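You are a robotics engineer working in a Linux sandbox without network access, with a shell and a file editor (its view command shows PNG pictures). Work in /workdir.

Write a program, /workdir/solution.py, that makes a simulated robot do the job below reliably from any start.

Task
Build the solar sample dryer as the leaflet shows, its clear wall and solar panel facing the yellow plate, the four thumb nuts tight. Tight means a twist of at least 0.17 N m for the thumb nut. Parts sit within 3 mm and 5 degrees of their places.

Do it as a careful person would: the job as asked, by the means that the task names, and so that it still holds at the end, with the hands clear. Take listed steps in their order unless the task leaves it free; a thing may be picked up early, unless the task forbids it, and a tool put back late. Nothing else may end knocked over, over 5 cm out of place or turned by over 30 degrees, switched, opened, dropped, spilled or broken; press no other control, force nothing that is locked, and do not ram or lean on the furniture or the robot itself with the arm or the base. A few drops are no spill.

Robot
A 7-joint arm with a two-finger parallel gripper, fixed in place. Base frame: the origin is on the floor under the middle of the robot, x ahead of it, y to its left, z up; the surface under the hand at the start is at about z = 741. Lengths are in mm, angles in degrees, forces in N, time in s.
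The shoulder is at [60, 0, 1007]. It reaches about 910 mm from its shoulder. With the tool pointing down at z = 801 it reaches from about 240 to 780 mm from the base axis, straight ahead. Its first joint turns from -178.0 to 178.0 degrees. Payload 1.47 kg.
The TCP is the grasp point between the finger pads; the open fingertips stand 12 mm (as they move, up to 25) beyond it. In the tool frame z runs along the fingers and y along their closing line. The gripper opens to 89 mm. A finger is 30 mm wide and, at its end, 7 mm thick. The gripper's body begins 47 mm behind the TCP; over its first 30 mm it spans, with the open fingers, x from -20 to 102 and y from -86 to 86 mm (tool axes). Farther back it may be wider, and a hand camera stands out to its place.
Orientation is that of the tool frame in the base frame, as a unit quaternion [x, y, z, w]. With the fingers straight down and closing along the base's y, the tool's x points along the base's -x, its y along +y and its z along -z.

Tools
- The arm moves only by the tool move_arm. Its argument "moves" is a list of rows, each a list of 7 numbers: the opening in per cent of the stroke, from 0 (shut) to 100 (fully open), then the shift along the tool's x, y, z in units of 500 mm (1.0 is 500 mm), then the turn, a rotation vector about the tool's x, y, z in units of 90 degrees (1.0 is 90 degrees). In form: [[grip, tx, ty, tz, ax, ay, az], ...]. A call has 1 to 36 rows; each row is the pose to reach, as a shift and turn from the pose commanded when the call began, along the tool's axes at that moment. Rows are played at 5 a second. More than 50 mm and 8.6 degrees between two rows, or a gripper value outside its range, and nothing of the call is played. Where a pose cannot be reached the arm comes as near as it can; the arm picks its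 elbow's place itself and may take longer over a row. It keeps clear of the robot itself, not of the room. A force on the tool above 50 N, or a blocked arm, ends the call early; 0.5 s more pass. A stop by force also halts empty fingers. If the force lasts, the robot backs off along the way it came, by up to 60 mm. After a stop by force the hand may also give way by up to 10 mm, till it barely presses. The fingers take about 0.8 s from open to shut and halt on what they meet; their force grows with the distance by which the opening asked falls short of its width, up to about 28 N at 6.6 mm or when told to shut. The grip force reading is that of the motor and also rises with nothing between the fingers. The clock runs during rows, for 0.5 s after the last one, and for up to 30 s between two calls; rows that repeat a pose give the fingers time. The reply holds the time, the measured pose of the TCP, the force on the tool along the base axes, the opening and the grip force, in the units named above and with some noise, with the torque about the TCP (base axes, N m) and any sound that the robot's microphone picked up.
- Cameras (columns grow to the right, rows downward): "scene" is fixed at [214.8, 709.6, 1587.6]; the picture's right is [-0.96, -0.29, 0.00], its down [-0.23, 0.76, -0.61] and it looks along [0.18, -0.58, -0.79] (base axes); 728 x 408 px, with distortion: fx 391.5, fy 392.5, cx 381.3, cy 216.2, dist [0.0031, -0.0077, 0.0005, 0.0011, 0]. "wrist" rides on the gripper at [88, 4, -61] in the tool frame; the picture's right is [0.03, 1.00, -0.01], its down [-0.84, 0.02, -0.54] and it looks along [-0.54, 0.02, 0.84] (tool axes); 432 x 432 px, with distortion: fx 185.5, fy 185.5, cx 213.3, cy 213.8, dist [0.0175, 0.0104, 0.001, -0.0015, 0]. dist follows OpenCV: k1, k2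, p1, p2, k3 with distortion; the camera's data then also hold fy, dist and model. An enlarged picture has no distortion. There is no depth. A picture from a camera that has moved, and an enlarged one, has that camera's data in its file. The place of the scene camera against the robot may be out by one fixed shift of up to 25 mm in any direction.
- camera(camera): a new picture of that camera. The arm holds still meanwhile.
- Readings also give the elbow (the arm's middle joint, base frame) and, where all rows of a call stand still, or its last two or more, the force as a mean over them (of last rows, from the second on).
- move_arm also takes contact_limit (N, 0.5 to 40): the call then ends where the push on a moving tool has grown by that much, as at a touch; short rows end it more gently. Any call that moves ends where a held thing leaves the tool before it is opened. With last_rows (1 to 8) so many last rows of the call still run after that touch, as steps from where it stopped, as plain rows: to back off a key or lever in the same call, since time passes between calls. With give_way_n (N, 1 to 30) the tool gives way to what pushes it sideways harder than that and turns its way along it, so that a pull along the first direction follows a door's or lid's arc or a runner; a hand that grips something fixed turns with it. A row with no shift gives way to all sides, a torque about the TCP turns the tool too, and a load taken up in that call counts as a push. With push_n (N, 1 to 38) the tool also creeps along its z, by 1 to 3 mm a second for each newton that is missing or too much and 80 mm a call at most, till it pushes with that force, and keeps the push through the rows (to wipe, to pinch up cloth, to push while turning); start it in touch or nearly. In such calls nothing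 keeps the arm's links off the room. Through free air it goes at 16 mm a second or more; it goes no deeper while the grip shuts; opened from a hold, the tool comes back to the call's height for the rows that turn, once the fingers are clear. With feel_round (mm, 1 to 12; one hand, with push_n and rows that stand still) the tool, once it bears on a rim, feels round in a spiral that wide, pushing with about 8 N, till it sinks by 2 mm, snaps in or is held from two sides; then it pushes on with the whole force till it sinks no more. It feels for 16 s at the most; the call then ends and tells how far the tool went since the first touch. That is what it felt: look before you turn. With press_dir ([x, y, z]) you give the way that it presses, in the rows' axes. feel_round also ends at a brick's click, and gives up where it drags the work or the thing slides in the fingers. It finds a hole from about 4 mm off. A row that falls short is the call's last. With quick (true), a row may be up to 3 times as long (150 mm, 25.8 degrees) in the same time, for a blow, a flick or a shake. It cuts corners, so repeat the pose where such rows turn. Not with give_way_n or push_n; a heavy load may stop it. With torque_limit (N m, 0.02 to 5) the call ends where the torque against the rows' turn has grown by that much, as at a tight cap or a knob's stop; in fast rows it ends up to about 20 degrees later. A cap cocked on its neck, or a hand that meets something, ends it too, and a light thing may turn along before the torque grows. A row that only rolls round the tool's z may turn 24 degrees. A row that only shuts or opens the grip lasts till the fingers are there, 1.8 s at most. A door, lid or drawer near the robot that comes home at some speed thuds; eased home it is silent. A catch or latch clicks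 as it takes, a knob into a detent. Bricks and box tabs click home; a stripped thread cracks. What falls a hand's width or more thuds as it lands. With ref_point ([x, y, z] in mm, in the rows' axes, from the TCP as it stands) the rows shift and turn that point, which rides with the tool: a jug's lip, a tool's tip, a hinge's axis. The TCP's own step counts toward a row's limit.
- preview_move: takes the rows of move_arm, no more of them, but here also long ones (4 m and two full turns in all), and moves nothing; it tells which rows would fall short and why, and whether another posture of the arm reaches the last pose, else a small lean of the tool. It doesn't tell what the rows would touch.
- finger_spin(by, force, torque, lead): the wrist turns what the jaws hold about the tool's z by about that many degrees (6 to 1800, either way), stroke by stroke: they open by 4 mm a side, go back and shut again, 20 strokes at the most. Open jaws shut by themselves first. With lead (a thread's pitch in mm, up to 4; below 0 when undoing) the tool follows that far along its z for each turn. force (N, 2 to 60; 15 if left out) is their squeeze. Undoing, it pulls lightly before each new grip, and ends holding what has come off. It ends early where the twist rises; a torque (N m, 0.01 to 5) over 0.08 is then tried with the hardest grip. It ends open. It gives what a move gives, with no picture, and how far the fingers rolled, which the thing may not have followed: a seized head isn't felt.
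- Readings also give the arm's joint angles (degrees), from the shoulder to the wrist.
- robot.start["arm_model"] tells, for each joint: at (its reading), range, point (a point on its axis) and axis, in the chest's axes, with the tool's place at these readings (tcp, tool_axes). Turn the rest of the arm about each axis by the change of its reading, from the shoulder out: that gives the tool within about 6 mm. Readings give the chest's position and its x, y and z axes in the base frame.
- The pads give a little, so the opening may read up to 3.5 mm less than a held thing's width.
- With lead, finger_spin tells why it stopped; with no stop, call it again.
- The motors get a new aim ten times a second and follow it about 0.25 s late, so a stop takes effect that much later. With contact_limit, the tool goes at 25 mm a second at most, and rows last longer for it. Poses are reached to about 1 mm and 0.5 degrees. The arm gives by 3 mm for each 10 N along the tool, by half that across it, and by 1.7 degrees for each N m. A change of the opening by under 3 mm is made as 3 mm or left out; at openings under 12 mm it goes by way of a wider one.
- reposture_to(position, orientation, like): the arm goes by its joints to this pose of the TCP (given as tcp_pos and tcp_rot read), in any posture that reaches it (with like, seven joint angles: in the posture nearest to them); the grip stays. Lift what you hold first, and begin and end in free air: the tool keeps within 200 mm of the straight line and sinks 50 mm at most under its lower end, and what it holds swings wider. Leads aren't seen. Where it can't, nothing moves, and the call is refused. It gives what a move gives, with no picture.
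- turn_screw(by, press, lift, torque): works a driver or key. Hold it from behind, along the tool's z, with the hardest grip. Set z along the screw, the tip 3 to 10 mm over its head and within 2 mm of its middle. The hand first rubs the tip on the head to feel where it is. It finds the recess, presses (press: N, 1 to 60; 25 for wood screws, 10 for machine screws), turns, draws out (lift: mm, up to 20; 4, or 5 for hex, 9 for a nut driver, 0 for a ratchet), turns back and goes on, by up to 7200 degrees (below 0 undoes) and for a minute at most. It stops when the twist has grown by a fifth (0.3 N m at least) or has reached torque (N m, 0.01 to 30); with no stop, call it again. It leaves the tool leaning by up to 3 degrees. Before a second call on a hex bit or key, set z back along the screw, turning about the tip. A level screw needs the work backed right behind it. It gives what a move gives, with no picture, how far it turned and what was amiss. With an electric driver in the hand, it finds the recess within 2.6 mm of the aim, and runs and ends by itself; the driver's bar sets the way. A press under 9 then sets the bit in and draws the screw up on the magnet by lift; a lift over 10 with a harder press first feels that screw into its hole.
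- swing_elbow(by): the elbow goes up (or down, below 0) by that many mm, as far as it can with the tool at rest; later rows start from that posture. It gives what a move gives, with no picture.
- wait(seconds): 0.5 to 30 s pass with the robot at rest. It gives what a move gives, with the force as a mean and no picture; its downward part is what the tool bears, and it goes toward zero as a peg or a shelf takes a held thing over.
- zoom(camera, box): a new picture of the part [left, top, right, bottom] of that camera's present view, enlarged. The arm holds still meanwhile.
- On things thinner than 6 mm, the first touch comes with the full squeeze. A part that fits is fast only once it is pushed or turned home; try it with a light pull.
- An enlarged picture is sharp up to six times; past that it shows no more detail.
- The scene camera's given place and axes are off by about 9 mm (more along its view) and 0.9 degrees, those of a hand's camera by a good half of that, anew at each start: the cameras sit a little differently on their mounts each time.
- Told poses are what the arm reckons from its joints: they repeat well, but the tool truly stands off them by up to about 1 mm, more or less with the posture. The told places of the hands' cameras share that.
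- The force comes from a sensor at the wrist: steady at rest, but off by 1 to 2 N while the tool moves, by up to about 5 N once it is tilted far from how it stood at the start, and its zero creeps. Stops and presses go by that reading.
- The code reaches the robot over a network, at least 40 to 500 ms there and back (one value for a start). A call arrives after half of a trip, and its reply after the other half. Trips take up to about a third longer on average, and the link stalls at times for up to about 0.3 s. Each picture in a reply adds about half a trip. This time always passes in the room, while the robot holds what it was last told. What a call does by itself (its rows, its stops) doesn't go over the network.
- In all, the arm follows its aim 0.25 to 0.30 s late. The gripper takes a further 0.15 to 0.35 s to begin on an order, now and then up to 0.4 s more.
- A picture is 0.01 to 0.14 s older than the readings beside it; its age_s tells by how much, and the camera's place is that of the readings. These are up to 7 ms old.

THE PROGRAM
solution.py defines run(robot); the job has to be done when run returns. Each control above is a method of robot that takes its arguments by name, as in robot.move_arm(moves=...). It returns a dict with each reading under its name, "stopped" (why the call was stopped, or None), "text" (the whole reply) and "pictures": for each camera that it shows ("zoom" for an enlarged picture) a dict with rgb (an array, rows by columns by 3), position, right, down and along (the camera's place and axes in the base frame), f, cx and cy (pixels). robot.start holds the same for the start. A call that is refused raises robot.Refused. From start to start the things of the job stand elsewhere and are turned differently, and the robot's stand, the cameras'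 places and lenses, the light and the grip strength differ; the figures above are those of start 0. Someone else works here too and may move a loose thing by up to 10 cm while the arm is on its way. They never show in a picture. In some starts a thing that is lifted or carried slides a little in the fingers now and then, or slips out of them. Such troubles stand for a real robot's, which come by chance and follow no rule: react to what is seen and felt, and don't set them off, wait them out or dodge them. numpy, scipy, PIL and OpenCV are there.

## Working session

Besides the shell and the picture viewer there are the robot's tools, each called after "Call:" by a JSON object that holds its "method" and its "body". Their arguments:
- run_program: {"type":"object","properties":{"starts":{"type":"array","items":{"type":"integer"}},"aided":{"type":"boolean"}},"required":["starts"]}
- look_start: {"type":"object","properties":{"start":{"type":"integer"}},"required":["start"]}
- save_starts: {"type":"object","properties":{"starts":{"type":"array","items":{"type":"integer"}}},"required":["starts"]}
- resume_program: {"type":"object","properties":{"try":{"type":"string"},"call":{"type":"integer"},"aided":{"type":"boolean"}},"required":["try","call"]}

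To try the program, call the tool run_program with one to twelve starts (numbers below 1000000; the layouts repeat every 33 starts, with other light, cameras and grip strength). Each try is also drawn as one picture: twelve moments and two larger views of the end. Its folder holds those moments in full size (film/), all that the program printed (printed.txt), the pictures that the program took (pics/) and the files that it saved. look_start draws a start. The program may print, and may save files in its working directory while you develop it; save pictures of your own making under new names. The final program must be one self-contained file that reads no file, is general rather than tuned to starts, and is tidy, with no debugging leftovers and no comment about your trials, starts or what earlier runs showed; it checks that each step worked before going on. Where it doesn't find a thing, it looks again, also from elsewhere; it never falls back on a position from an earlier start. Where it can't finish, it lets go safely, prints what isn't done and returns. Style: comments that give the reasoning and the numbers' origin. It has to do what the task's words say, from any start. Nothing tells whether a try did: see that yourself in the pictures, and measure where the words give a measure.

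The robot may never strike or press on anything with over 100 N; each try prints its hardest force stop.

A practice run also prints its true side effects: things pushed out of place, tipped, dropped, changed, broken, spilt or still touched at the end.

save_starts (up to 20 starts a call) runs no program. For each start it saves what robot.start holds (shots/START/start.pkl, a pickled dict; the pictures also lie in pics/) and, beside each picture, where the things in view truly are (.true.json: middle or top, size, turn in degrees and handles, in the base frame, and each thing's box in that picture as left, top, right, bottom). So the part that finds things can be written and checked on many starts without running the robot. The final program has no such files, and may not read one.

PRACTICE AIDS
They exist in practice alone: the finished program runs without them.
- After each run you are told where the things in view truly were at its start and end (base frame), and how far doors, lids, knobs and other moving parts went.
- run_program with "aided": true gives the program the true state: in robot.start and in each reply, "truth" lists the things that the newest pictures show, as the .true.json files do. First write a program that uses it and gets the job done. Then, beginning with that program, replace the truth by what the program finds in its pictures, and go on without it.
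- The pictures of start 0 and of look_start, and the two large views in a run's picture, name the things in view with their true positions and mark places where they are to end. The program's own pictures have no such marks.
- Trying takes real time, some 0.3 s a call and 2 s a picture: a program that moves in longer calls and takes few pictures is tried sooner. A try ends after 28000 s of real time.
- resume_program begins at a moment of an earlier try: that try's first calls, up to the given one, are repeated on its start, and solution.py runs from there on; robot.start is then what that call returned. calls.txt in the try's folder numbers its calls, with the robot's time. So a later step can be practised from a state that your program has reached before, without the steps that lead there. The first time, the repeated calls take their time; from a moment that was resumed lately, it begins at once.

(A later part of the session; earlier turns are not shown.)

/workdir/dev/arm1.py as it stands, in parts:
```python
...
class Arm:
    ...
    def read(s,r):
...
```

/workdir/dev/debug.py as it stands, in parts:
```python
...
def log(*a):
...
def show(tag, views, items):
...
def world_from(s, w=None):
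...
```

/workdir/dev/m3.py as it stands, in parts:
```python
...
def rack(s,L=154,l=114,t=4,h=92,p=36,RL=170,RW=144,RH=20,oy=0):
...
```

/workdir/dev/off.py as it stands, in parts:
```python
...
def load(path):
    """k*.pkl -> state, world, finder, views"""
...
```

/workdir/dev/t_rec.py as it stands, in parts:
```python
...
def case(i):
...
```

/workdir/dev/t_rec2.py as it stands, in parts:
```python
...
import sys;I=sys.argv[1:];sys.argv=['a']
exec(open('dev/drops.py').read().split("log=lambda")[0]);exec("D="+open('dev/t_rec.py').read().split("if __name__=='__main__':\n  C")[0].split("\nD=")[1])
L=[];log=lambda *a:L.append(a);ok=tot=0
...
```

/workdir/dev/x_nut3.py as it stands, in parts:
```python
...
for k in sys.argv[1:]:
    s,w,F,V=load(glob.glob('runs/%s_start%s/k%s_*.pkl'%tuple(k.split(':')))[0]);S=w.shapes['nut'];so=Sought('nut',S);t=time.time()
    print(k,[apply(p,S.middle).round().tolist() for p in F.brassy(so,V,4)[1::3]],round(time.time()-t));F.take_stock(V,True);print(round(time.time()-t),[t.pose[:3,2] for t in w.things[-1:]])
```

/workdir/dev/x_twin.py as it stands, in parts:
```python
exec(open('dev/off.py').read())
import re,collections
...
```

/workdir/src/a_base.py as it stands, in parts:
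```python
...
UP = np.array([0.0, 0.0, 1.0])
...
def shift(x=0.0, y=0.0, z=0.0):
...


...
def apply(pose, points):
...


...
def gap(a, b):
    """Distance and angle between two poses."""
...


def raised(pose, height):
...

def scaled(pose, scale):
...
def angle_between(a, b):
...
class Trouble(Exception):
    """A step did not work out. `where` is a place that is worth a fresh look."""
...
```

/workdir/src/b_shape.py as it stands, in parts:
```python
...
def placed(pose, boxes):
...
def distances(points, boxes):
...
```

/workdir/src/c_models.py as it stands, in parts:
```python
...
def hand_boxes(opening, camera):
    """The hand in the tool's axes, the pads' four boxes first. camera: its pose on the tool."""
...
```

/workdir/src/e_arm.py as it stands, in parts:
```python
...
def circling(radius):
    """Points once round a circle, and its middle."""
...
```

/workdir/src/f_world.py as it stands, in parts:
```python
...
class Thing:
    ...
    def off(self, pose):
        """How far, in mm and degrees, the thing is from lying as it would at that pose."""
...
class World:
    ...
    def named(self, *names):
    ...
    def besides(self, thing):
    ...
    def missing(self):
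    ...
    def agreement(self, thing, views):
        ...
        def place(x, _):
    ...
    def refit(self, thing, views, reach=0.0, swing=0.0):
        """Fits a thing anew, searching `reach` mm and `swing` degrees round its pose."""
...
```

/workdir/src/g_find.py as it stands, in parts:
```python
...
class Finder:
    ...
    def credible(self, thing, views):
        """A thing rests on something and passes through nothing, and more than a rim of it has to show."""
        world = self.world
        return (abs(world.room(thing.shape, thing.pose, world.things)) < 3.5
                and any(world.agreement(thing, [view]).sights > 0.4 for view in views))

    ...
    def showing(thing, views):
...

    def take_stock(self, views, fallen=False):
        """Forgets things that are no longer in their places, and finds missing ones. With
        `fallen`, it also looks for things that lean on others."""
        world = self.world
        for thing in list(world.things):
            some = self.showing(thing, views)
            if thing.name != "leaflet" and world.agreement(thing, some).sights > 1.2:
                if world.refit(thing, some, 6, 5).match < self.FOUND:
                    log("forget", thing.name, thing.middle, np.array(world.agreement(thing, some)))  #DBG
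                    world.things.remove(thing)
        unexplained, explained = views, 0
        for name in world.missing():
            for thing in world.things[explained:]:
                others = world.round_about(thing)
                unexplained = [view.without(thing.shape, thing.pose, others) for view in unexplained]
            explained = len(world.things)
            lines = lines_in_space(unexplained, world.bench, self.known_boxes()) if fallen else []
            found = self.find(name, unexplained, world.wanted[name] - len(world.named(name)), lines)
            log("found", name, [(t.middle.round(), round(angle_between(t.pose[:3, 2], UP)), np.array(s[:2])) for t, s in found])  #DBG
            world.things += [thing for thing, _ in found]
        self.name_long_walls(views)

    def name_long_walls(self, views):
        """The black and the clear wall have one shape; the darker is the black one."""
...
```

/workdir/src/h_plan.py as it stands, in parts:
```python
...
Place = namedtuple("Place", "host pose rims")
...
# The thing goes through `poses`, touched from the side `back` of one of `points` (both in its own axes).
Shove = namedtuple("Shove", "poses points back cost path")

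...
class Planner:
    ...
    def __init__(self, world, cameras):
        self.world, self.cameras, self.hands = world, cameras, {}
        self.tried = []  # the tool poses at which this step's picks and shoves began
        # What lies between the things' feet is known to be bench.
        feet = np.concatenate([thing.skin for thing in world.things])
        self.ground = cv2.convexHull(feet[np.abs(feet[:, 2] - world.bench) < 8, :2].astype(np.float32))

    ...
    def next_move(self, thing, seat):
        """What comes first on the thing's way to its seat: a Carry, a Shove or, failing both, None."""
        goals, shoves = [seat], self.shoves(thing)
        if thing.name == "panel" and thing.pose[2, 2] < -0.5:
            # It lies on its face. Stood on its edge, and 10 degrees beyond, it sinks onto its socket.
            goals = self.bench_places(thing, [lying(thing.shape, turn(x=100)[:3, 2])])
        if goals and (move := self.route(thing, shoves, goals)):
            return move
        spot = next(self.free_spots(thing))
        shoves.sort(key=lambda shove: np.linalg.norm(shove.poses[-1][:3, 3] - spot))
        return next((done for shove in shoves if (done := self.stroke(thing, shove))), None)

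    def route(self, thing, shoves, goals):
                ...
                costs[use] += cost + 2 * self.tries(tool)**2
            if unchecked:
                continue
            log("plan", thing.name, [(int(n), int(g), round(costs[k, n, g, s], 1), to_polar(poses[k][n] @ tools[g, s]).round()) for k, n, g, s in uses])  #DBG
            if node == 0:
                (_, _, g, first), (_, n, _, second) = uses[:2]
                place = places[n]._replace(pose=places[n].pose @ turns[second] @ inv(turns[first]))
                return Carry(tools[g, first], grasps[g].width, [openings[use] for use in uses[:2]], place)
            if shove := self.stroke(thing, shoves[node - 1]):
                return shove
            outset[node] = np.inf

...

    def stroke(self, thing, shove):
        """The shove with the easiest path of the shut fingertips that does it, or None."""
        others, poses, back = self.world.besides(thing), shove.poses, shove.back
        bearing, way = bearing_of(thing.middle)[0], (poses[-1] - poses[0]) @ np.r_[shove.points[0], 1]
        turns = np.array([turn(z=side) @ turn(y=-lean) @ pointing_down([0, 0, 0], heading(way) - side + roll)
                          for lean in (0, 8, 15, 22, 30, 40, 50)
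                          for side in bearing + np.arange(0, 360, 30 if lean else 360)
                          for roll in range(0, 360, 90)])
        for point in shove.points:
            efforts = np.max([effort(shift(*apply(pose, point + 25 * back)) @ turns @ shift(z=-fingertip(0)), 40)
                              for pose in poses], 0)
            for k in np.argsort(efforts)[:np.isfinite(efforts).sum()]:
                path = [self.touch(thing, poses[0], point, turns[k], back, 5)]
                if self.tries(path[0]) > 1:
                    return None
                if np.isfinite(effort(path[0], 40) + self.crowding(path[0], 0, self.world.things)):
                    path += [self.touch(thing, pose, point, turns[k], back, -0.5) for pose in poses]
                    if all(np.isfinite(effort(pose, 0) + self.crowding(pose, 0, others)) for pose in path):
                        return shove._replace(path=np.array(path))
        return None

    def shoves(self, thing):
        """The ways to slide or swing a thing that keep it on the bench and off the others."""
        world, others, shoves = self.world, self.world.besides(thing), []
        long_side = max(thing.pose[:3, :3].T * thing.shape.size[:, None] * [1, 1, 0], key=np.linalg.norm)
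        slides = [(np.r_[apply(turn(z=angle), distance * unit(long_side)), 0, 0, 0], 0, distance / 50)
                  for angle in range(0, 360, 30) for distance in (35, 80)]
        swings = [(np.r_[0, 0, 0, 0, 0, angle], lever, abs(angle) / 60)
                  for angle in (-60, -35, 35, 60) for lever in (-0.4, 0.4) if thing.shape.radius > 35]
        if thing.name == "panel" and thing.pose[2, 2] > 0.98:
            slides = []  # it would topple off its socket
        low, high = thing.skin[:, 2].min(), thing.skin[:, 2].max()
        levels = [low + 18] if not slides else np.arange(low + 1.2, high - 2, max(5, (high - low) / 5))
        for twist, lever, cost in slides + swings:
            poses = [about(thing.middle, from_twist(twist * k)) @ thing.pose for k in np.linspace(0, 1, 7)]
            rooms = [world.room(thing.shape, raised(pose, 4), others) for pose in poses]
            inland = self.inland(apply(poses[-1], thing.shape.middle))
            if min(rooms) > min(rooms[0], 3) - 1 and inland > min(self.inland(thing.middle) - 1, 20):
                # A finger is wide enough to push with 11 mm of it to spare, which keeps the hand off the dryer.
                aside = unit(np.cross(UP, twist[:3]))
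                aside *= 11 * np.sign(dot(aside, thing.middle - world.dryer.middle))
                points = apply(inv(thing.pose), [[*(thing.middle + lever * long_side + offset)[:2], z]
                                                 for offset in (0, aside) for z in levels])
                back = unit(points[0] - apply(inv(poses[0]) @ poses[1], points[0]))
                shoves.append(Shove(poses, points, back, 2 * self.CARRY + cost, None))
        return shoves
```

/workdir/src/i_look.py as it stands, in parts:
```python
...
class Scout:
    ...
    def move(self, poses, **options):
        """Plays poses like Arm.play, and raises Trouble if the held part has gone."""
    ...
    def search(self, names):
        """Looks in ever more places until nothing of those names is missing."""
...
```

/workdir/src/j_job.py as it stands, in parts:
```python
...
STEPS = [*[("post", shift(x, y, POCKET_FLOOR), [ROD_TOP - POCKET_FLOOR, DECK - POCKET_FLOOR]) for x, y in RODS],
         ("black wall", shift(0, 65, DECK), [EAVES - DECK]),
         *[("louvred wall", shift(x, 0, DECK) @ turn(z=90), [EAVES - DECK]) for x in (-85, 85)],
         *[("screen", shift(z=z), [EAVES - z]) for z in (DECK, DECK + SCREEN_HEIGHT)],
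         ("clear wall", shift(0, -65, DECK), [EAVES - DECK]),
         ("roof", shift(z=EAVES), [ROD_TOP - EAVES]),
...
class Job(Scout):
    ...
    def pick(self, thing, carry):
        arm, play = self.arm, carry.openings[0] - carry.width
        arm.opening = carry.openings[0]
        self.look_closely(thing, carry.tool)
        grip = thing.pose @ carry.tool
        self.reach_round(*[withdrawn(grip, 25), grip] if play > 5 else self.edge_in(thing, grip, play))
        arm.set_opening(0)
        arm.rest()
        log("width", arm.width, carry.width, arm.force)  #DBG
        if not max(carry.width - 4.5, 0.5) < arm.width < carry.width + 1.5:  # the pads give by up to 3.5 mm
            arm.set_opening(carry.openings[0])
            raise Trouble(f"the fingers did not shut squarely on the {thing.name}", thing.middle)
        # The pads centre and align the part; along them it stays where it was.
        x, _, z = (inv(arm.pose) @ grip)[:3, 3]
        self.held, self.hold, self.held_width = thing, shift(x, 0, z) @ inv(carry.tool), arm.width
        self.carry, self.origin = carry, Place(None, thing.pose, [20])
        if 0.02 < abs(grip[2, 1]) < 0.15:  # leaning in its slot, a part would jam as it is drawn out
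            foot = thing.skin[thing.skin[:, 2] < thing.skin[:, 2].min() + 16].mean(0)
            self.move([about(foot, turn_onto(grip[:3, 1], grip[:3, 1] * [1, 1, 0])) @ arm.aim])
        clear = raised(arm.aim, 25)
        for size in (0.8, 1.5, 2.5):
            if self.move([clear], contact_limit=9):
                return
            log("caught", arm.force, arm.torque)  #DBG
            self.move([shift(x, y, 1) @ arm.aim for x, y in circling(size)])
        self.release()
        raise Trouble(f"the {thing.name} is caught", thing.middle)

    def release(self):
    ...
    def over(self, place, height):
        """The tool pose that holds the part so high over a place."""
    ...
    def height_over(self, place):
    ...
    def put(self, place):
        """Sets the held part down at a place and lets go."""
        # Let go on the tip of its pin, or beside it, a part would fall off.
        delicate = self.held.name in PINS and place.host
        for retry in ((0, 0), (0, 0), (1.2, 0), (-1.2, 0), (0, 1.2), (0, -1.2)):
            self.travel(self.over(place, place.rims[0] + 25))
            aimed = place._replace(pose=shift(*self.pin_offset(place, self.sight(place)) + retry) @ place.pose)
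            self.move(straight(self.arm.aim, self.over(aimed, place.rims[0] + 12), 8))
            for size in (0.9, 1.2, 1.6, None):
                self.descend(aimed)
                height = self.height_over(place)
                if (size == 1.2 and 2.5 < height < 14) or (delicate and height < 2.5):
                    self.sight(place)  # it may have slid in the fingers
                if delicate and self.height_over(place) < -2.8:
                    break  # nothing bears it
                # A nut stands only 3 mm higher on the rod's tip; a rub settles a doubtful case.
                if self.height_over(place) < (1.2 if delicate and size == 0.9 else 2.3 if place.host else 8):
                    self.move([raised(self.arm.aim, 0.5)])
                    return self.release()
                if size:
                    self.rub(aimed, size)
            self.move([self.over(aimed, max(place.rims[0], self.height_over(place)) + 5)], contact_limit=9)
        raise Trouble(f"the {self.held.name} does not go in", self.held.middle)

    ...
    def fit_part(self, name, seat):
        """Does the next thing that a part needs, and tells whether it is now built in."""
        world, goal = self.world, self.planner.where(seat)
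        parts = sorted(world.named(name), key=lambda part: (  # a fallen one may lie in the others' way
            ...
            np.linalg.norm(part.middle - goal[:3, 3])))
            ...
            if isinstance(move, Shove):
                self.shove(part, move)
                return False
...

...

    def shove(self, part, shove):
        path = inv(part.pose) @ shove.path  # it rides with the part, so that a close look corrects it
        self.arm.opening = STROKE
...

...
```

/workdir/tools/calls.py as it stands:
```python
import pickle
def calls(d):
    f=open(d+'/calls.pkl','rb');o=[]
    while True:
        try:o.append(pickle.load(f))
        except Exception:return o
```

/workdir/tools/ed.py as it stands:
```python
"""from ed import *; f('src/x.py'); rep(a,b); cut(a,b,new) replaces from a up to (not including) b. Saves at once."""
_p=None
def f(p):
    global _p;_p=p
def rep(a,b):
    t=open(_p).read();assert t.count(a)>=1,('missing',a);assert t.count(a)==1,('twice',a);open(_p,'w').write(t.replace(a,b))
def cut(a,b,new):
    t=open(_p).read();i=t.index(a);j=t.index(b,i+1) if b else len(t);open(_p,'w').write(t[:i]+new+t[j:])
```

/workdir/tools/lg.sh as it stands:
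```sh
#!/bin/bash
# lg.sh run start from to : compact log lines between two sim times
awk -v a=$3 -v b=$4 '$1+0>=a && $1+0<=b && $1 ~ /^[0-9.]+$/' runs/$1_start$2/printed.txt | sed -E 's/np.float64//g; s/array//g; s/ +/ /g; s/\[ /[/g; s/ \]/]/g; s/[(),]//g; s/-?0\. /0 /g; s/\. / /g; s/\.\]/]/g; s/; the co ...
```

View /workdir/v/a.png

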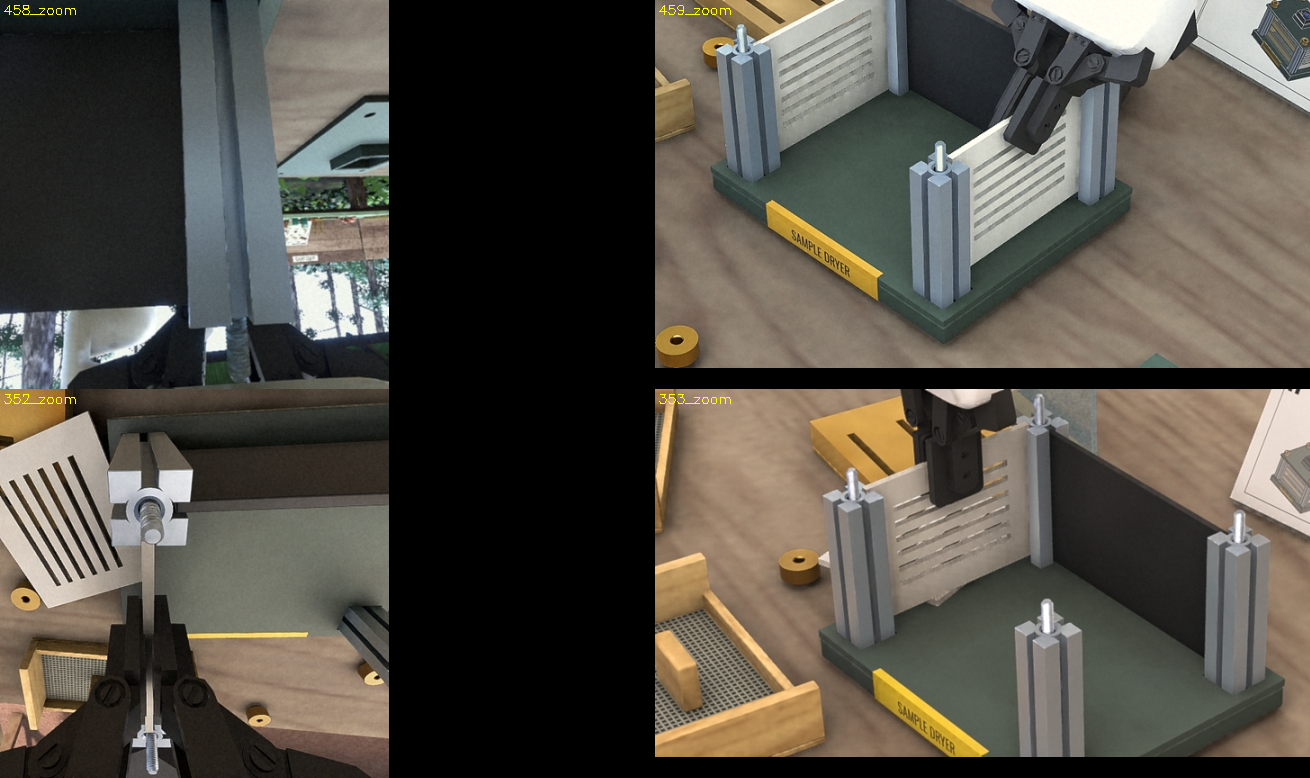

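```bash
cd /workdir && PYTHONPATH=tools python - <<'E'
from ed import *
f('src/j_job.py')
rep('''        clear = raised(arm.aim, 25)
        for size in (0.8, 1.5, 2.5):
            if self.move([clear], contact_limit=9):
                return
            log("caught", arm.force, arm.torque)  #DBG
            self.move([shift(x, y, 1) @ arm.aim for x, y in circling(size)])
        self.release()
        raise Trouble(f"the {thing.name} is caught", thing.middle)
''','''        self.draw_out(raised(arm.aim, 25))

    def draw_out(self, clear):
        """Lifts the held part gently to that tool pose. If it sticks even when wiggled, it is let go."""
        for size in (0.8, 1.5, 2.5, None):
            if self.move([clear], contact_limit=9):
                return
            log("caught", self.arm.force, self.arm.torque)  #DBG
            if size:
                self.move([shift(x, y, 1) @ self.arm.aim for x, y in circling(size)])
        part = self.held
        self.release()
        raise Trouble(f"the {part.name} is caught", part.middle)
''')
rep('''        for retry in ((0, 0), (0, 0), (1.2, 0), (-1.2, 0), (0, 1.2), (0, -1.2)):
''','''        for count, retry in enumerate(((0, 0), (0, 0), (1.2, 0), (-1.2, 0), (0, 1.2), (0, -1.2))):
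''')
rep('''            self.move([self.over(aimed, max(place.rims[0], self.height_over(place)) + 5)], contact_limit=9)
''','''            if count and self.height_over(place) < min(place.rims[0] - 8, 10):
                return self.release()  # deep in its guides, it may be the hand that touches
            self.draw_out(self.over(aimed, max(place.rims[0], self.height_over(place)) + 5))
''')
E
cat > dev/x_plan.py <<'E'
exec(open('dev/off.py').read())
class Cam:
    def __init__(s,st):s.m=st['mount']@st['corr']['wrist']
    def hand(s,o):return hand_boxes(o,s.m)
def planner_of(s,w):
    P=Planner(w,Cam(s));P.ground=s['ground'];n,p,r=STEPS[s['done']];return P,n,Place('base',scaled(p,w.scale),[x*w.scale for x in r])
if __name__=='__main__':
  for k in sys.argv[1:]:
    s,w,F,V=load(glob.glob('runs/%s_start%s/k%s_*.pkl'%tuple(k.split(':')))[0]);F.take_stock(V,True)
    P,n,seat=planner_of(s,w)
    if n not in w.missing():
        s['things']=[(t.name,t.pose) for t in w.things];pickle.dump(s,open('data/c_%s.pkl'%k.replace(':','_'),'wb'))
        m=P.next_move(w.named(n)[-1],seat);print(k,type(m).__name__)
E
python dev/x_plan.py 027:44:04 027:75:02 > /tmp/a.txt & python dev/x_plan.py 027:70:06 027:80:03 > /tmp/b.txt; wait; cat /tmp/a.txt /tmp/b.txt | sed -E 's/np.float64|array|[(),]//g; s/ +/ /g; s/\. / /g' | cut -c1-200
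```

```text
 0.0 found nut [[264 392 745.] 90 [0.39 5 ]]
 0.0 plan nut [4 29 1.8 [ 70 473 763 20 -2 -95.] 16 29 4.7 [ 56 534 878 -65 27 -113.]]
027:44:04 Shove
 0.0 found clear wall [[568 667 738.] 89 [0.42 1.29]]
 0.0 plan clear wall [1 189 4.5 [ 55 722 756 -15 41 18.] 47 189 4.4 [ 62 669 855 -14 43 -162.] 47 10 2.0 [ 58 674 823 44 11 -76.] 6 10 1.8 [ 43 468 838 -44 -7 -81.]]
 0.0 plan clear wall [2 189 5.0 [ 52 720 756 -12 42 14.] 47 189 4.4 [ 62 669 855 -14 43 -162.] 47 10 2.0 [ 58 674 823 44 11 -76.] 6 10 1.8 [ 43 468 838 -44 -7 -81.]]
 0.0 plan clear wall [3 230 2.5 [ 50 722 755 -5 18 12.] 42 230 2.7 [ 74 532 756 19 5 -76.] 42 128 4.6 [ 80 549 753 42 15 -70.] 47 128 4.4 [ 62 669 815 -14 43 -162.] 47 10 2.0 [ 58 674 823 44 11 -76.] 
027:75:02 NoneType
 0.0 found nut [[333 533 759.] 90 [0.48 3.6 ]]
027:70:06 NoneType
 0.0 forget base [448.92 229.53 791.79] [ 0.14 5.92 0.13 -1899.13]
 0.0 found base []
 0.0 found roof []
```

```bash
cd /workdir && PYTHONPATH=tools python - <<'E'
from ed import *
f('src/g_find.py')
rep("sights > 0.4 for view","sights > 0.55 for view")
cut('''    def take_stock(self''','''        for name in world.missing():''','''    def take_stock(self, views, fallen=False):
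        """Forgets things that are no longer in their places, and finds missing ones. With
        `fallen`, it also looks for things that lean on others."""
        known = list(self.world.things)
        unseen = [thing for thing in known if not self.still_there(thing, views)]
        self.find_missing(views, fallen)  # a fallen part may be all that hides them
        if gone := [thing for thing in unseen if not self.still_there(thing, views)]:
            log("forget", [(thing.name, thing.middle) for thing in gone])  #DBG
            self.world.things = [thing for thing in known if thing not in gone]
            self.find_missing(views, fallen)
        self.name_long_walls(views)

    def still_there(self, thing, views):
        views, pose = self.showing(thing, views), thing.pose
        if (thing.name == "leaflet" or self.world.agreement(thing, views).sights < 1.2
                or self.world.refit(thing, views, 6, 5).match > self.FOUND):
            return True
        thing.pose = pose
        return False

    def find_missing(self, views, fallen):
        world, unexplained, explained = self.world, views, 0
''')
rep('''            world.things += [thing for thing, _ in found]
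        self.name_long_walls(views)
''','''            world.things += [thing for thing, _ in found]
''')
E
sed -n '/def find_missing/,/def name_long/p' src/g_find.py; python dev/x_plan.py 027:75:02 > /tmp/a.txt & python dev/x_plan.py 027:80:03 > /tmp/b.txt; wait; cat /tmp/a.txt /tmp/b.txt | sed -E 's/np.float64|array|[(),]//g; s/ +/ /g; s/\. / /g' | cut -c1-200; cat dev/t_rec.py dev/t_rec2.py
```

```text
    def find_missing(self, views, fallen):
        world, unexplained, explained = self.world, views, 0
        for name in world.missing():
            for thing in world.things[explained:]:
                others = world.round_about(thing)
                unexplained = [view.without(thing.shape, thing.pose, others) for view in unexplained]
            explained = len(world.things)
            lines = lines_in_space(unexplained, world.bench, self.known_boxes()) if fallen else []
            found = self.find(name, unexplained, world.wanted[name] - len(world.named(name)), lines)
            log("found", name, [(t.middle.round(), round(angle_between(t.pose[:3, 2], UP)), np.array(s[:2])) for t, s in found])  #DBG
            world.things += [thing for thing, _ in found]

    def name_long_walls(self, views):
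 0.0 found clear wall [[568 667 738.] 89 [0.42 1.29]]
 0.0 plan clear wall [1 189 4.5 [ 55 722 756 -15 41 18.] 47 189 4.4 [ 62 669 855 -14 43 -162.] 47 10 2.0 [ 58 674 823 44 11 -76.] 6 10 1.8 [ 43 468 838 -44 -7 -81.]]
 0.0 plan clear wall [2 189 5.0 [ 52 720 756 -12 42 14.] 47 189 4.4 [ 62 669 855 -14 43 -162.] 47 10 2.0 [ 58 674 823 44 11 -76.] 6 10 1.8 [ 43 468 838 -44 -7 -81.]]
 0.0 plan clear wall [3 230 2.5 [ 50 722 755 -5 18 12.] 42 230 2.7 [ 74 532 756 19 5 -76.] 42 128 4.6 [ 80 549 753 42 15 -70.] 47 128 4.4 [ 62 669 815 -14 43 -162.] 47 10 2.0 [ 58 674 823 44 11 -76.] 
027:75:02 NoneType
 0.0 found roof [[451 225 865.] 0 [0.7 5.13]]
 0.0 plan roof [0 26 0.0 [ 30 451 883 -0 -0 5.] 33 26 0.0 [ 31 452 867 0 -0 5.]]
027:80:03 Carry
"""t_rec.py kinds(comma|all) part nparts: can the planner recover the toy drops?"""
import sys;A=sys.argv[1:];sys.argv=['a','x']
exec(open('dev/t_plan.py').read().split("if __name__")[0])
from collections import Counter
D=pickle.load(open('data/drops.pkl','rb'))
def case(i):
    n,k,th,P=D[i];w=world_of(n);base=w.dryer
    for st in STEPS[:k]:base.shape=base.shape.joined(w.shapes[st[0]],scaled(st[1],w.scale))
    w.things=[base]+[Thing(a,w.shapes[a],b) for a,b in th if a!='base'];p=Planner(world_of(n),Cam());p.world=w
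    t=Thing(STEPS[k][0],w.shapes[STEPS[k][0]],P);w.things.append(t);return w,p,t,seat_of(w,STEPS[k])
def draw(w,t,hand=None,name='v/case.png',sz=420):
    ims=[]
    for e in ([0,-1,900],unit((t.middle-SHOULDER)*[1,1,0])@turn(z=130)[:3,:3]*700+[0,0,450]):
        e=t.middle+e;z=unit(t.middle-e);x=unit(np.cross(z,UP));y=np.cross(z,x);im=np.full((sz,sz,3),235,np.uint8);F=[]
        for bs,c in [(o.boxes,(60,60,230) if o is t else (150,160,150)) for o in w.things]+[(hand or [],(230,150,60))]+[([box(120,120,(700,1000),shift(60))],(90,90,90))]:
            for fr,h in bs:
                for ax in range(3):
                    for s in(-1,1):
                        a,u,v=np.roll(np.eye(3),-ax,0);nu,nv=(int(np.ceil(q@h/12)) for q in(u,v))
                        if fr[:3,ax]*s@(e-apply(fr,s*a*h))<0:continue
                        for i in range(nu):
                            for j in range(nv):
                                q=apply(fr,[(s*a+(2*(i+i2)/nu-1)*u+(2*(j+j2)/nv-1)*v)*h for i2,j2 in((0,0),(1,0),(1,1),(0,1))])-e
                                F.append((-(q@z).mean(),np.c_[q@x,q@y]/(q@z)[:,None]*sz*2.2+sz/2,np.array(c)*(.7+.3*fr[:3,ax]*s@unit([.3,.5,1]))))
        for d,q,c in sorted(F,key=lambda f:f[0]):
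            if d<-100:cv2.fillConvexPoly(im,q.round().astype(np.int32),c.tolist())
        ims.append(im)
    cv2.imwrite(name,np.hstack(ims))
if __name__=='__main__':
  C={};L=[];log=lambda *a:L.append(a)
  for i in range(int(A[1]),len(D),int(A[2])):
    kind=STEPS[D[i][1]][0].split()[-1]
    if A[0]!='all' and kind not in A[0].split(','):continue
    w,p,t,seat=case(i);t0=time.time();L.clear();c=p.carry(t,[seat]);r=len(L[0][2])//2 if c else 'none'
    if c is None or time.time()-t0>15:print(i,t.name,r,'r%.0f tilt %.0f low %.0f'%(bearing_of(t.middle)[1],angle_between(t.pose[:3,2],UP),t.skin[:,2].min()-w.bench),'%.0fs'%(time.time()-t0),flush=True)
    C.setdefault(kind,Counter())[r]+=1
  for k,c in C.items():print(k,dict(c))
"""t_rec2.py case numbers | all part nparts: iterate the planner with toy physics for settling."""
import sys;I=sys.argv[1:];sys.argv=['a']
exec(open('dev/drops.py').read().split("log=lambda")[0]);exec("D="+open('dev/t_rec.py').read().split("if __name__=='__main__':\n  C")[0].split("\nD=")[1])
L=[];log=lambda *a:L.append(a);ok=tot=0
for i in (range(int(I[1]),len(D),int(I[2])) if I[0]=='all' else map(int,I)):
    w,p,t,seat=case(i);t0=time.time();s='';d='r%.0f tilt %.0f'%(bearing_of(t.middle)[1],angle_between(t.pose[:3,2],UP))
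    for _ in range(9):
        m=p.next_move(t,seat)
        if m is None:s+=' NONE';break
        if isinstance(m,Shove):s+='R' if m.cost==3 else 's';t.pose=fall(w,t,raised(m.poses[-1],1),0*UP)
        else:
            s+='c'
            if m.place.host=='base':ok+=1;break
            t.pose=p.where(m.place) if m.place.host else fall(w,t,p.where(m.place),0*UP)
    else:s+=' LOOP'
    tot+=1
    if I[0]!='all' or set(s)!={'c'} or time.time()-t0>20:print(i,t.name,d,s,'%.0fs'%(time.time()-t0),flush=True)
print(ok,tot)
```

```bash
cd /workdir && python - <<'E'
exec(open('dev/off.py').read())
s,w,F,V=load('runs/027_start75/k02_round.pkl');w=world_from(pickle.load(open('data/c_027_75_02.pkl','rb')));t=w.named('clear wall')[0]
print([np.array(w.agreement(t,[v])) for v in V], w.agreement(t,V))
import os;os.chdir('v/h');show('x',V[-1:],[t]+w.named('leaflet'))
E
grep -h "found .*wall \[(" runs/02[4-7]_start*/printed.txt | awk '$1>300' | sed -E 's/array|[(),]|\[|\]//g; s/ +/ /g' | awk '{print $3,$8,$9,$10}' | tr '\n' ';'; (timeout 560 python dev/t_rec2.py all 0 2 > /tmp/a.txt & timeout 560 python dev/t_rec2.py all 1 2 > /tmp/b.txt; wait); grep -hE "NONE|LOOP|^[0-9]+ [0-9]+$" /tmp/a.txt /tmp/b.txt; tail -qn1 /tmp/a.txt /tmp/b.txt
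```

```text
[array([ 0.33,  0.27,  0.16, 28.1 ]), array([ 0.56,  0.27,  0.27, 64.28]), array([ 0.44,  0.28,  0.21, 47.28]), array([ 0.46,  0.19,  0.18, 41.33]), array([ 0.54,  0.38,  0.3 , 42.02]), array([ 0.42,  0.72,  0.3 , 74.54])] Agreement(match=np.float64(0.4990107352649788), sights=np.float64(2.1141779980514253), sureness=np.float64(0.43700071748653635), evidence=np.float64(297.55314824493325))
clear 6 0.77 3.88;louvred 84 0.91 5.14;louvred 90 0.93 5.24;louvred 91 0.85 5.1;clear 90 0.9 4.48;clear 0 0.74 3.61;clear 6 0.72 3.98;clear 5 0.84 3.75;louvred 0 0.76 4.09;louvred 6 0.69 3.9;clear 9 0.77 4.42;black 94 0.71 5.28;louvred 85 0.89 4.78;louvred 90 0.95 5.2;louvred 90 0.9 4.99;louvred 88 0.89 5.58;louvred 91 0.89 5.54;louvred 91 0.91 5.67;louvred 90 0.92 5.68;clear 90 0.83 4.23;clear 90 0.84 5.02;clear 90 0.76 4.94;clear 90 0.96 5.72;louvred 0 0.83 3.22;louvred 100 0.89 5.15;clear 93 0.91 5.74;clear 89 0.91 5.31;clear 89 0.42 1.29;louvred 72 0.85 4.47;black 0 0.74 3.78;98 black wall r597 tilt 90 ssss NONE 20s
104 screen r342 tilt 180 sssssssss LOOP 19s
132 louvred wall r670 tilt 105  NONE 1s
224 screen r571 tilt 173 sssssssss LOOP 18s
256 screen r470 tilt 180 sssssssss LOOP 13s
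69 black wall r748 tilt 104 s NONE 2s
99 black wall r552 tilt 90 sssssssss LOOP 17s
258 clear wall r592 tilt 91 scc 3s
147 mast r607 tilt 90 sc 7s
```

```bash
cd /workdir && sed -i 's/sights > 0.55 for view/sights > 0.4 for view/' src/g_find.py; python - <<'E'
import sys;sys.argv=['a']
exec(open('dev/drops.py').read().split("log=lambda")[0]);exec("D="+open('dev/t_rec.py').read().split("if __name__=='__main__':\n  C")[0].split("\nD=")[1])
from collections import Counter
C={}
for i,(n,k,th,P) in enumerate(D):C.setdefault(STEPS[k][0].split()[-1],Counter())[int(round(angle_between(P[:3,2],UP)/15)*15)]+=1
for k,c in C.items():print(k,sorted(c.items()))
L=[];log=lambda *a:L.append(a)
for i,(n,k,th,P) in enumerate(D):
    if STEPS[k][0] in('screen','roof') and P[2,2]<0.7:
        w,p,t,seat=case(i);L.clear();m=p.next_move(t,seat);print(i,t.name,round(angle_between(P[:3,2],UP)),type(m).__name__,[[u[:3] for u in l[2]] for l in L[-1:]].__repr__().replace('np.float64',''))
E
```

```text
post [(0, 51), (15, 1), (30, 2), (45, 1), (75, 6), (90, 89), (105, 10)]
wall [(0, 33), (15, 14), (30, 16), (45, 5), (60, 4), (75, 10), (90, 56), (105, 13), (120, 5), (150, 1), (165, 1), (180, 2)]
screen [(0, 35), (15, 15), (30, 7), (45, 12), (60, 1), (75, 2), (90, 3), (150, 1), (180, 4)]
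roof [(0, 28), (15, 2), (30, 2), (45, 7), (60, 1)]
nut [(0, 37), (30, 1), (180, 2)]
fan [(0, 30), (15, 1), (30, 2), (90, 2), (180, 5)]
mast [(0, 13), (30, 1), (60, 1), (75, 1), (90, 23), (105, 1)]
panel [(0, 7), (30, 3), (45, 7), (60, 7), (165, 6)]
45 screen 69 Carry [[(0, 5, (1.5)), (5, 5, (1.8))]]
51 roof 46 Carry [[(0, 29, (0.6)), (14, 29, (0.3))]]
80 roof 46 Carry [[(0, 16, (1.0)), (13, 16, (0.4))]]
104 screen 180 Shove []
107 screen 91 Carry [[(0, 9, (1.8)), (15, 9, (2.2))]]
111 roof 51 Carry [[(0, 3, (0.8)), (12, 3, (0.6))]]
134 screen 52 Carry [[(0, 3, (0.9)), (3, 3, (1.6))]]
170 roof 53 Carry [[(0, 5, (0.6)), (13, 5, (1.0))]]
171 roof 50 Carry [[(0, 3, (0.8)), (13, 3, (0.7))]]
224 screen 173 Shove []
256 screen 180 Shove []
347 roof 49 Carry [[(0, 29, (1.1)), (13, 29, (0.4))]]
399 screen 74 Carry [[(0, 36, (1.8)), (6, 36, (2.2))]]
457 screen 52 Carry [[(0, 4, (1.5)), (8, 4, (0.8))]]
458 screen 173 Shove []
487 screen 90 Carry [[(0, 76, (2.5)), (48, 76, (4.4)), (48, 0, (0.1)), (9, 0, (1.1))]]
545 screen 143 Shove []
547 screen 53 Carry [[(0, 4, (1.6)), (4, 4, (0.3))]]
575 screen 91 Carry [[(0, 5, (3.3)), (17, 5, (1.7))]]
```

```bash
cd /workdir && cat > /tmp/t.py <<'E'
__name__='x';exec(open('dev/x_plan.py').read())
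s=pickle.load(open('data/c_027_70_06.pkl','rb'));w=world_from(s);P,n,seat=planner_of(s,w);nut=w.named('nut')[-1];rack=w.named('rack')[0];p0=rack.pose
for sh in P.shoves(rack):
    d,a=gap(p0,sh.poses[-1])
    if d<40 and a<1:
        rack.pose=p0;st=P.stroke(rack,sh);rack.pose=sh.poses[-1]
        print((rack.pose-p0)[:2,3].round(),st is not None,round(distances(nut.skin,rack.boxes).min()),type(P.next_move(nut,seat)).__name__)
E
python /tmp/t.py | sed -E 's/np.float64|array|[(),]//g; s/ +/ /g; s/\. / /g' | cut -c1-160
```

```text
[24 25.] True 1 NoneType
[ 9 34.] True 19 Shove
 0.0 plan nut [3 30 1.3 [ 63 632 778 -19 -8 -68.] 58 30 1.0 [ 92 608 783 -17 -11 -58.] 58 35 2.9 [ 90 600 777 39 23 -60.] 7 35 2.4 [ 58 653 890 -37 26 -125.]]
 0.0 plan nut [6 50 9.4 [ 66 579 775 -50 -23 115.] 59 50 3.5 [ 92 610 780 -55 -2 92.] 59 35 3.0 [ 90 610 777 45 0 -90.] 7 35 2.4 [ 58 653 890 -37 26 -125.]]
[-10 34.] False 32 Shove
 0.0 plan nut [3 30 1.3 [ 63 632 778 -19 -8 -68.] 95 30 1.0 [ 96 608 783 -16 -12 -54.] 95 35 3.0 [ 95 599 777 37 25 -55.] 8 35 2.4 [ 58 653 890 -37 26 -125.]]
[-25 24.] False 36 Shove
 0.0 plan nut [3 30 1.3 [ 63 632 778 -19 -8 -68.] 58 30 1.0 [ 96 608 783 -16 -12 -54.] 58 35 3.0 [ 95 599 777 37 25 -55.] 7 35 2.4 [ 58 653 890 -37 26 -125.]]
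[-34 9.] True 32 Shove
 0.0 plan nut [4 28 1.3 [ 63 676 777 -9 -4 -68.] 56 28 0.7 [ 96 607 782 -8 -6 -54.] 56 35 3.0 [ 95 599 777 37 25 -55.] 5 35 2.4 [ 58 653 890 -37 26 -125.]]
 0.0 plan nut [3 30 3.4 [ 63 632 778 -19 -8 -68.] 56 30 1.0 [ 96 608 783 -16 -12 -54.] 56 35 3.0 [ 95 599 777 37 25 -55.] 5 35 2.4 [ 58 653 890 -37 26 -125.]]
[-34 -10.] True 19 Shove
[-24 -25.] True 1 NoneType
```

```bash
cd /workdir && PYTHONPATH=tools python - <<'E'
from ed import *
f('src/h_plan.py')
rep('Shove = namedtuple("Shove", "poses points back cost path")','Shove = namedtuple("Shove", "thing poses points back cost path")')
rep("shoves.append(Shove(poses, points","shoves.append(Shove(thing, poses, points")
rep('''        return next((done for shove in shoves if (done := self.stroke(thing, shove))), None)
''','''        return next(filter(None, map(self.stroke, shoves + self.shoves_of_neighbours(thing))), None)
''')
rep("if shove := self.stroke(thing, shoves[node - 1]):","if shove := self.stroke(shoves[node - 1]):")
rep('''    def stroke(self, thing, shove):''','''    def stroke(self, shove):''')
rep('''        others, poses, back = self.world.besides(thing), shove.poses, shove.back
''','''        thing, poses, back, others = shove.thing, shove.poses, shove.back, self.world.besides(shove.thing)
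''')
rep('''        # What lies between the things' feet is known to be bench.
''','''        self.stands = {thing.name: thing.middle for thing in world.named("rack", "holder")}  # as first seen
        # What lies between the things' feet is known to be bench.
''')
t=open('src/h_plan.py').read().rstrip('\n')
open('src/h_plan.py','w').write(t+'''

    def shoves_of_neighbours(self, thing):
        """The short slides that take a large neighbour away from a thing. The kit's stands have to
        end within 50 mm of their places."""
        def apart(other, pose):
            return distances(thing.skin, placed(pose, other.shape.boxes)).min()

        def helps(other, end):
            home = self.stands.get(other.name, other.middle)
            return (np.linalg.norm(apply(end, other.shape.middle) - home) < 38 and gap(other.pose, end)[1] < 1
                    and apart(other, end) > apart(other, other.pose) + 20)

        return [shove for other in self.world.named("rack", "holder", "roof", "screen")
                if other is not thing and apart(other, other.pose) < 30
                for shove in self.shoves(other) if helps(other, shove.poses[-1])]
''')
f('src/j_job.py')
rep("self.shove(part, move)","self.shove(move)")
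rep('''    def shove(self, part, shove):
''','''    def shove(self, shove):
        part = shove.thing
''')
E
sed -i "s/t.pose=fall(w,t,raised(m.poses\[-1\],1),0\*UP)/m.thing.pose=fall(w,m.thing,raised(m.poses[-1],1),0*UP);s+='N'*(m.thing is not t)/" dev/t_rec2.py; python dev/t_rec2.py 98 132 69 99; cat > /tmp/t.py <<'E'
__name__='x';exec(open('dev/x_plan.py').read())
s=pickle.load(open('data/c_027_70_06.pkl','rb'));w=world_from(s);P,n,seat=planner_of(s,w);nut=w.named('nut')[-1];m=P.next_move(nut,seat);print(m.thing.name,(m.poses[-1]-m.poses[0])[:3,3])
E
python /tmp/t.py; tools/lg.sh 027 68 345 440 | grep -v "align\|keep\|look" | head -24;  tools/lg.sh 027 69 355 400 | grep -v "align\|keep\|look" | head
```

```text
98 black wall r597 tilt 90 sssssNscc 30s
132 louvred wall r670 tilt 105  NONE 1s
69 black wall r748 tilt 104 s NONE 22s
99 black wall r552 tilt 90 sssssssss LOOP 19s
1 4
rack [-33.94   8.56   0.  ]
 349.4 down [-0.6 0.5 8.5 -0.1 0.1 0.2] [0.1 -1.1 0.3]
 354.0 down [-0.1 0 3.5 -0.1 -0.1 0.2] [0.1 -0.2 -0.6]
 354.0 host [-0.3 -0.2 0 0] [0.67 0.42]
 355.4 hold [0.8 0.1 1 0.1 0.3 -0.1] 0.5 0.46
 362.7 host [0.4 0.5 -0.2 0.1] [0.68 0.43]
 362.7 placed [0.62 0.9 0.46 210.25]
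 362.7 sits post [-1.4 3.5 1.1 2 -1.9 85.5] 2.25 5.13
 362.7 TROUBLE the post does not sit right
 364.6 reposture [73.5 -25.6 -64 145.1 47.5 39.2 70.2]
 382.3 sits post [-0.3 0.4 0 0 -0.1 90.3] 0.48 0.28
 382.3 STEP post
 382.3 plan post [0 0 0.0 [16 440 841 0 0 27] 28 0 0.0 [18 592 858 0 0 26]]
 396.8 width 24.1 23.86 [0.56 -0.89 -0.2]
 401.1 host [-0.3 -0.1 -0.3 0.1] [0.78 1.38]
 402.6 hold [-0.1 0.2 0.2 -0.1 0.1 0] 0.73 0.73
 411.2 down [0.1 0.3 5 0.2 -0.1 -0.2] [0.1 -1 0]
 415.9 down [-0.1 -0.1 -0.1 0.1 0.1 -0.2] [0.3 -0.8 0.1]
 422.5 host [0.1 0.3 0.3 0.1] [0.81 0.81]
 422.5 placed [0.79 1.67 0.67 278.07]
 422.5 sits post [-0.2 -0.3 -0.2 0.1 0 89.6] 0.42 0.38
 422.5 STEP post
 422.5 plan post [0 1 0.1 [21 351 843 -1 10 4] 29 1 0.2 [28 657 860 -6 8 36]]
 434.7 width 24.1 23.86 [0.02 -1.09 -0.36]
 439.7 host [-0.2 -0.4 -0.4 -0] [0.74 1.09]
 358.0 down [1.9 1.8 4.1 0.3 0.1 -0.3] [0.6 -1.9 -0.9]
 362.3 down [1.4 1.6 1 0.1 0 -0.1] [0.4 -2.7 0.7]
 369.9 host [1.3 0.1 0.1 0.1] [0.39 0.55]
 369.9 placed [0.28 1.96 0.24 -16.04]
 369.9 sits post [0.7 -0.2 4.7 0 0 -89.7] 4.72 0.32
 369.9 TROUBLE the post does not sit right
 383.4 sits post [0.8 0.1 4.8 0 -0.1 -89.7] 4.82 0.33
 383.4 plan post [0 0 0.0 [40 501 857 0 0 -13] 33 0 0.0 [40 501 852 0 0 -13]]
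 399.8 width 22.3 22.27 [0.01 0.54 0.51]
```

```bash
cd /workdir && python - <<'E'
import glob,re,numpy as np
for d in sorted(glob.glob('runs/02[57]_start*')):
    o=[];step='';first=False;n=0
    for l in open(d+'/printed.txt'):
        if 'STEP' in l:step=l.split('STEP')[1].strip()
        if 'width' in l:first=True
        n+='travel off' in l
        if (m:=re.search(r' down \[(.*?)\]',l)) and first and 'nut down' not in l:
            first=False;x=np.array(m[1].split(),float);o.append('%.1f'%np.hypot(*x[:2])+('/%.1f'%np.linalg.norm(x[3:]))*int(np.linalg.norm(x[3:])>.7))
    print(d[5:].replace('_start',':'),n,*o)
E
tools/lg.sh 027 69 325 360 220
```

```text
025:1 0 0.3 0.1 0.6 0.5 0.6 1.0 0.2 0.1 0.2 1.1 0.5 0.4 0.7 0.6 0.8 0.6 0.7 0.7 0.5 0.7 1.1 0.6
025:13 0 0.2 0.4 0.6 0.7 0.2 0.6 1.0 1.2 0.6 0.5 0.5 0.4 0.3 0.5 0.1 0.3 0.6 0.1
025:16 0 0.4 0.1 0.5 0.5 0.2 0.6 0.3 0.7 0.5 0.7 0.2 0.3 0.4 0.5 0.5 0.6 0.5 1.0
025:17 0 0.5 0.4 1.2 0.8 0.8 0.6 0.2 0.3 0.4 0.9 1.5 0.7 0.2 0.2 0.2 0.9 0.3 0.2 1.6 0.3
025:18 0 0.2 0.5 0.4 0.2 0.6 0.7 0.2 0.6 1.0 1.6 1.0 0.7 0.4 0.4 0.2 0.3 0.5 0.9
025:19 0 0.4 0.2 0.4 0.2 0.7 0.1 0.4 0.7 0.3 0.2 0.9 0.6 0.2 0.2 1.3 0.2 0.5 0.3
025:41 0 0.1 0.1 0.4 0.4 0.4 0.3 0.3 0.4 0.2 1.0 1.2 1.0 0.4 0.4 0.7 0.5 0.3 0.8 0.2 0.1
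025:43 0 0.6 0.4 0.0 0.4 0.4 0.5 0.8 0.4 0.8 0.4 1.0 0.3 0.1 0.8 0.2 0.3 0.4 0.5 0.6
025:48 0 0.4 0.4 0.6 0.6 0.4 0.6 0.4 0.5 0.6 0.5 0.8 0.8 0.4 0.2 0.6 0.5 0.4 0.2 0.2 0.4
025:5 0 0.5 0.7 0.4 0.5 0.5 0.6 0.3 0.2 0.2 0.4 0.6 0.4 0.4 0.1 0.4 0.5 0.4 0.6 1.0
027:44 1 0.7 0.8 0.4 0.6 0.7 0.2 0.4 0.8 0.4 0.8 0.4 0.5
027:66 0 0.4 0.6 0.3 0.6 0.6 0.1 0.5 0.3 0.3 0.4 0.3 0.5 0.1 0.3 0.2 0.5 0.6 0.3 0.7 0.1 0.3 0.2 0.5
027:68 0 0.1 0.3 0.6 0.3 0.5 0.8 0.8 0.6 0.7 0.3 0.4 0.7 0.2 0.2 0.2 0.2 0.3 0.1 0.3
027:69 0 1.1 0.8 0.9 1.1 1.0 0.7 0.7 0.4 1.7 0.9 0.2 0.4 1.0 0.2 1.1 0.2 0.4 1.0 0.6 0.2 0.5 0.8 0.9 0.1 0.5
027:70 0 0.3 1.0 0.8 0.1 0.7 0.6 0.7 0.9 0.4 0.7 0.8 0.4 0.3 0.7 0.4
027:72 0 0.1 0.5 0.2 0.1 0.7 0.3 0.2 0.2 0.1 0.2 0.2 0.3 0.2 0.9 0.4 0.3 0.3 1.4 0.4
027:73 4 0.4 0.4 0.6 0.5 0.4 0.5 0.5 1.1 0.7 0.7 0.4 1.1 0.3 0.2 0.2 0.2 0.2 0.3 0.4 0.7 0.8
027:75 0 0.4 0.8 0.5 0.4 0.3 0.4 0.2 0.4 0.1
027:78 0 0.4 0.5 0.1 0.5 0.4 0.5 0.0 0.2 0.2 0.6 0.9 0.3 0.8 0.3 0.1 0.6 0.1 0.6 0.8
027:80 0 0.3 0.8 0.5 0.6 0.9 0.6 0.4 0.0 0.4 0.6 0.8
027:83 15 0.4 0.3 0.5 0.9 1.3 0.8 0.2 0.3 0.9 0.4 0.5 0.6 0.2 0.3 0.2 0.2
027:85 0 0.5 0.1 0.4 0.4 0.6 0.1 0.4 0.7 0.4 0.4 0.2 0.3 0.9 0.6 0.5 0.3 0.4 0.6
 325.0 look post [-1.1 -1.1 -0.3 0 0 0] [0.78]
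 327.2 look post [-0.1 0.2 0.1 0 0 -0] [0.74 0.59]
 333.0 width 22.3 22.27 [-0.21 0.75 0.42]
 338.1 host [-0.1 -0.4 0.3 -0] [0.57 0.89]
 340.0 hold [0.8 -0.2 -0.5 -0.6 -0.2 -0.2] 0.6 0.6
 346.6 down [-0.1 1.1 36.6 0.2 0 -0.2] [0.7 -2 0.9]
 351.4 down [0.2 1.4 12 0.2 0 -0.1] [1.4 -2.2 0.2]
 351.4 host [-0.3 0 -0.1 0] [0.59 0.53]
 353.3 hold [-3 0.2 2.9 -0.1 -0.4 -0.1] 0.38 0.48
 358.0 down [1.9 1.8 4.1 0.3 0.1 -0.3] [0.6 -1.9 -0.9]
```

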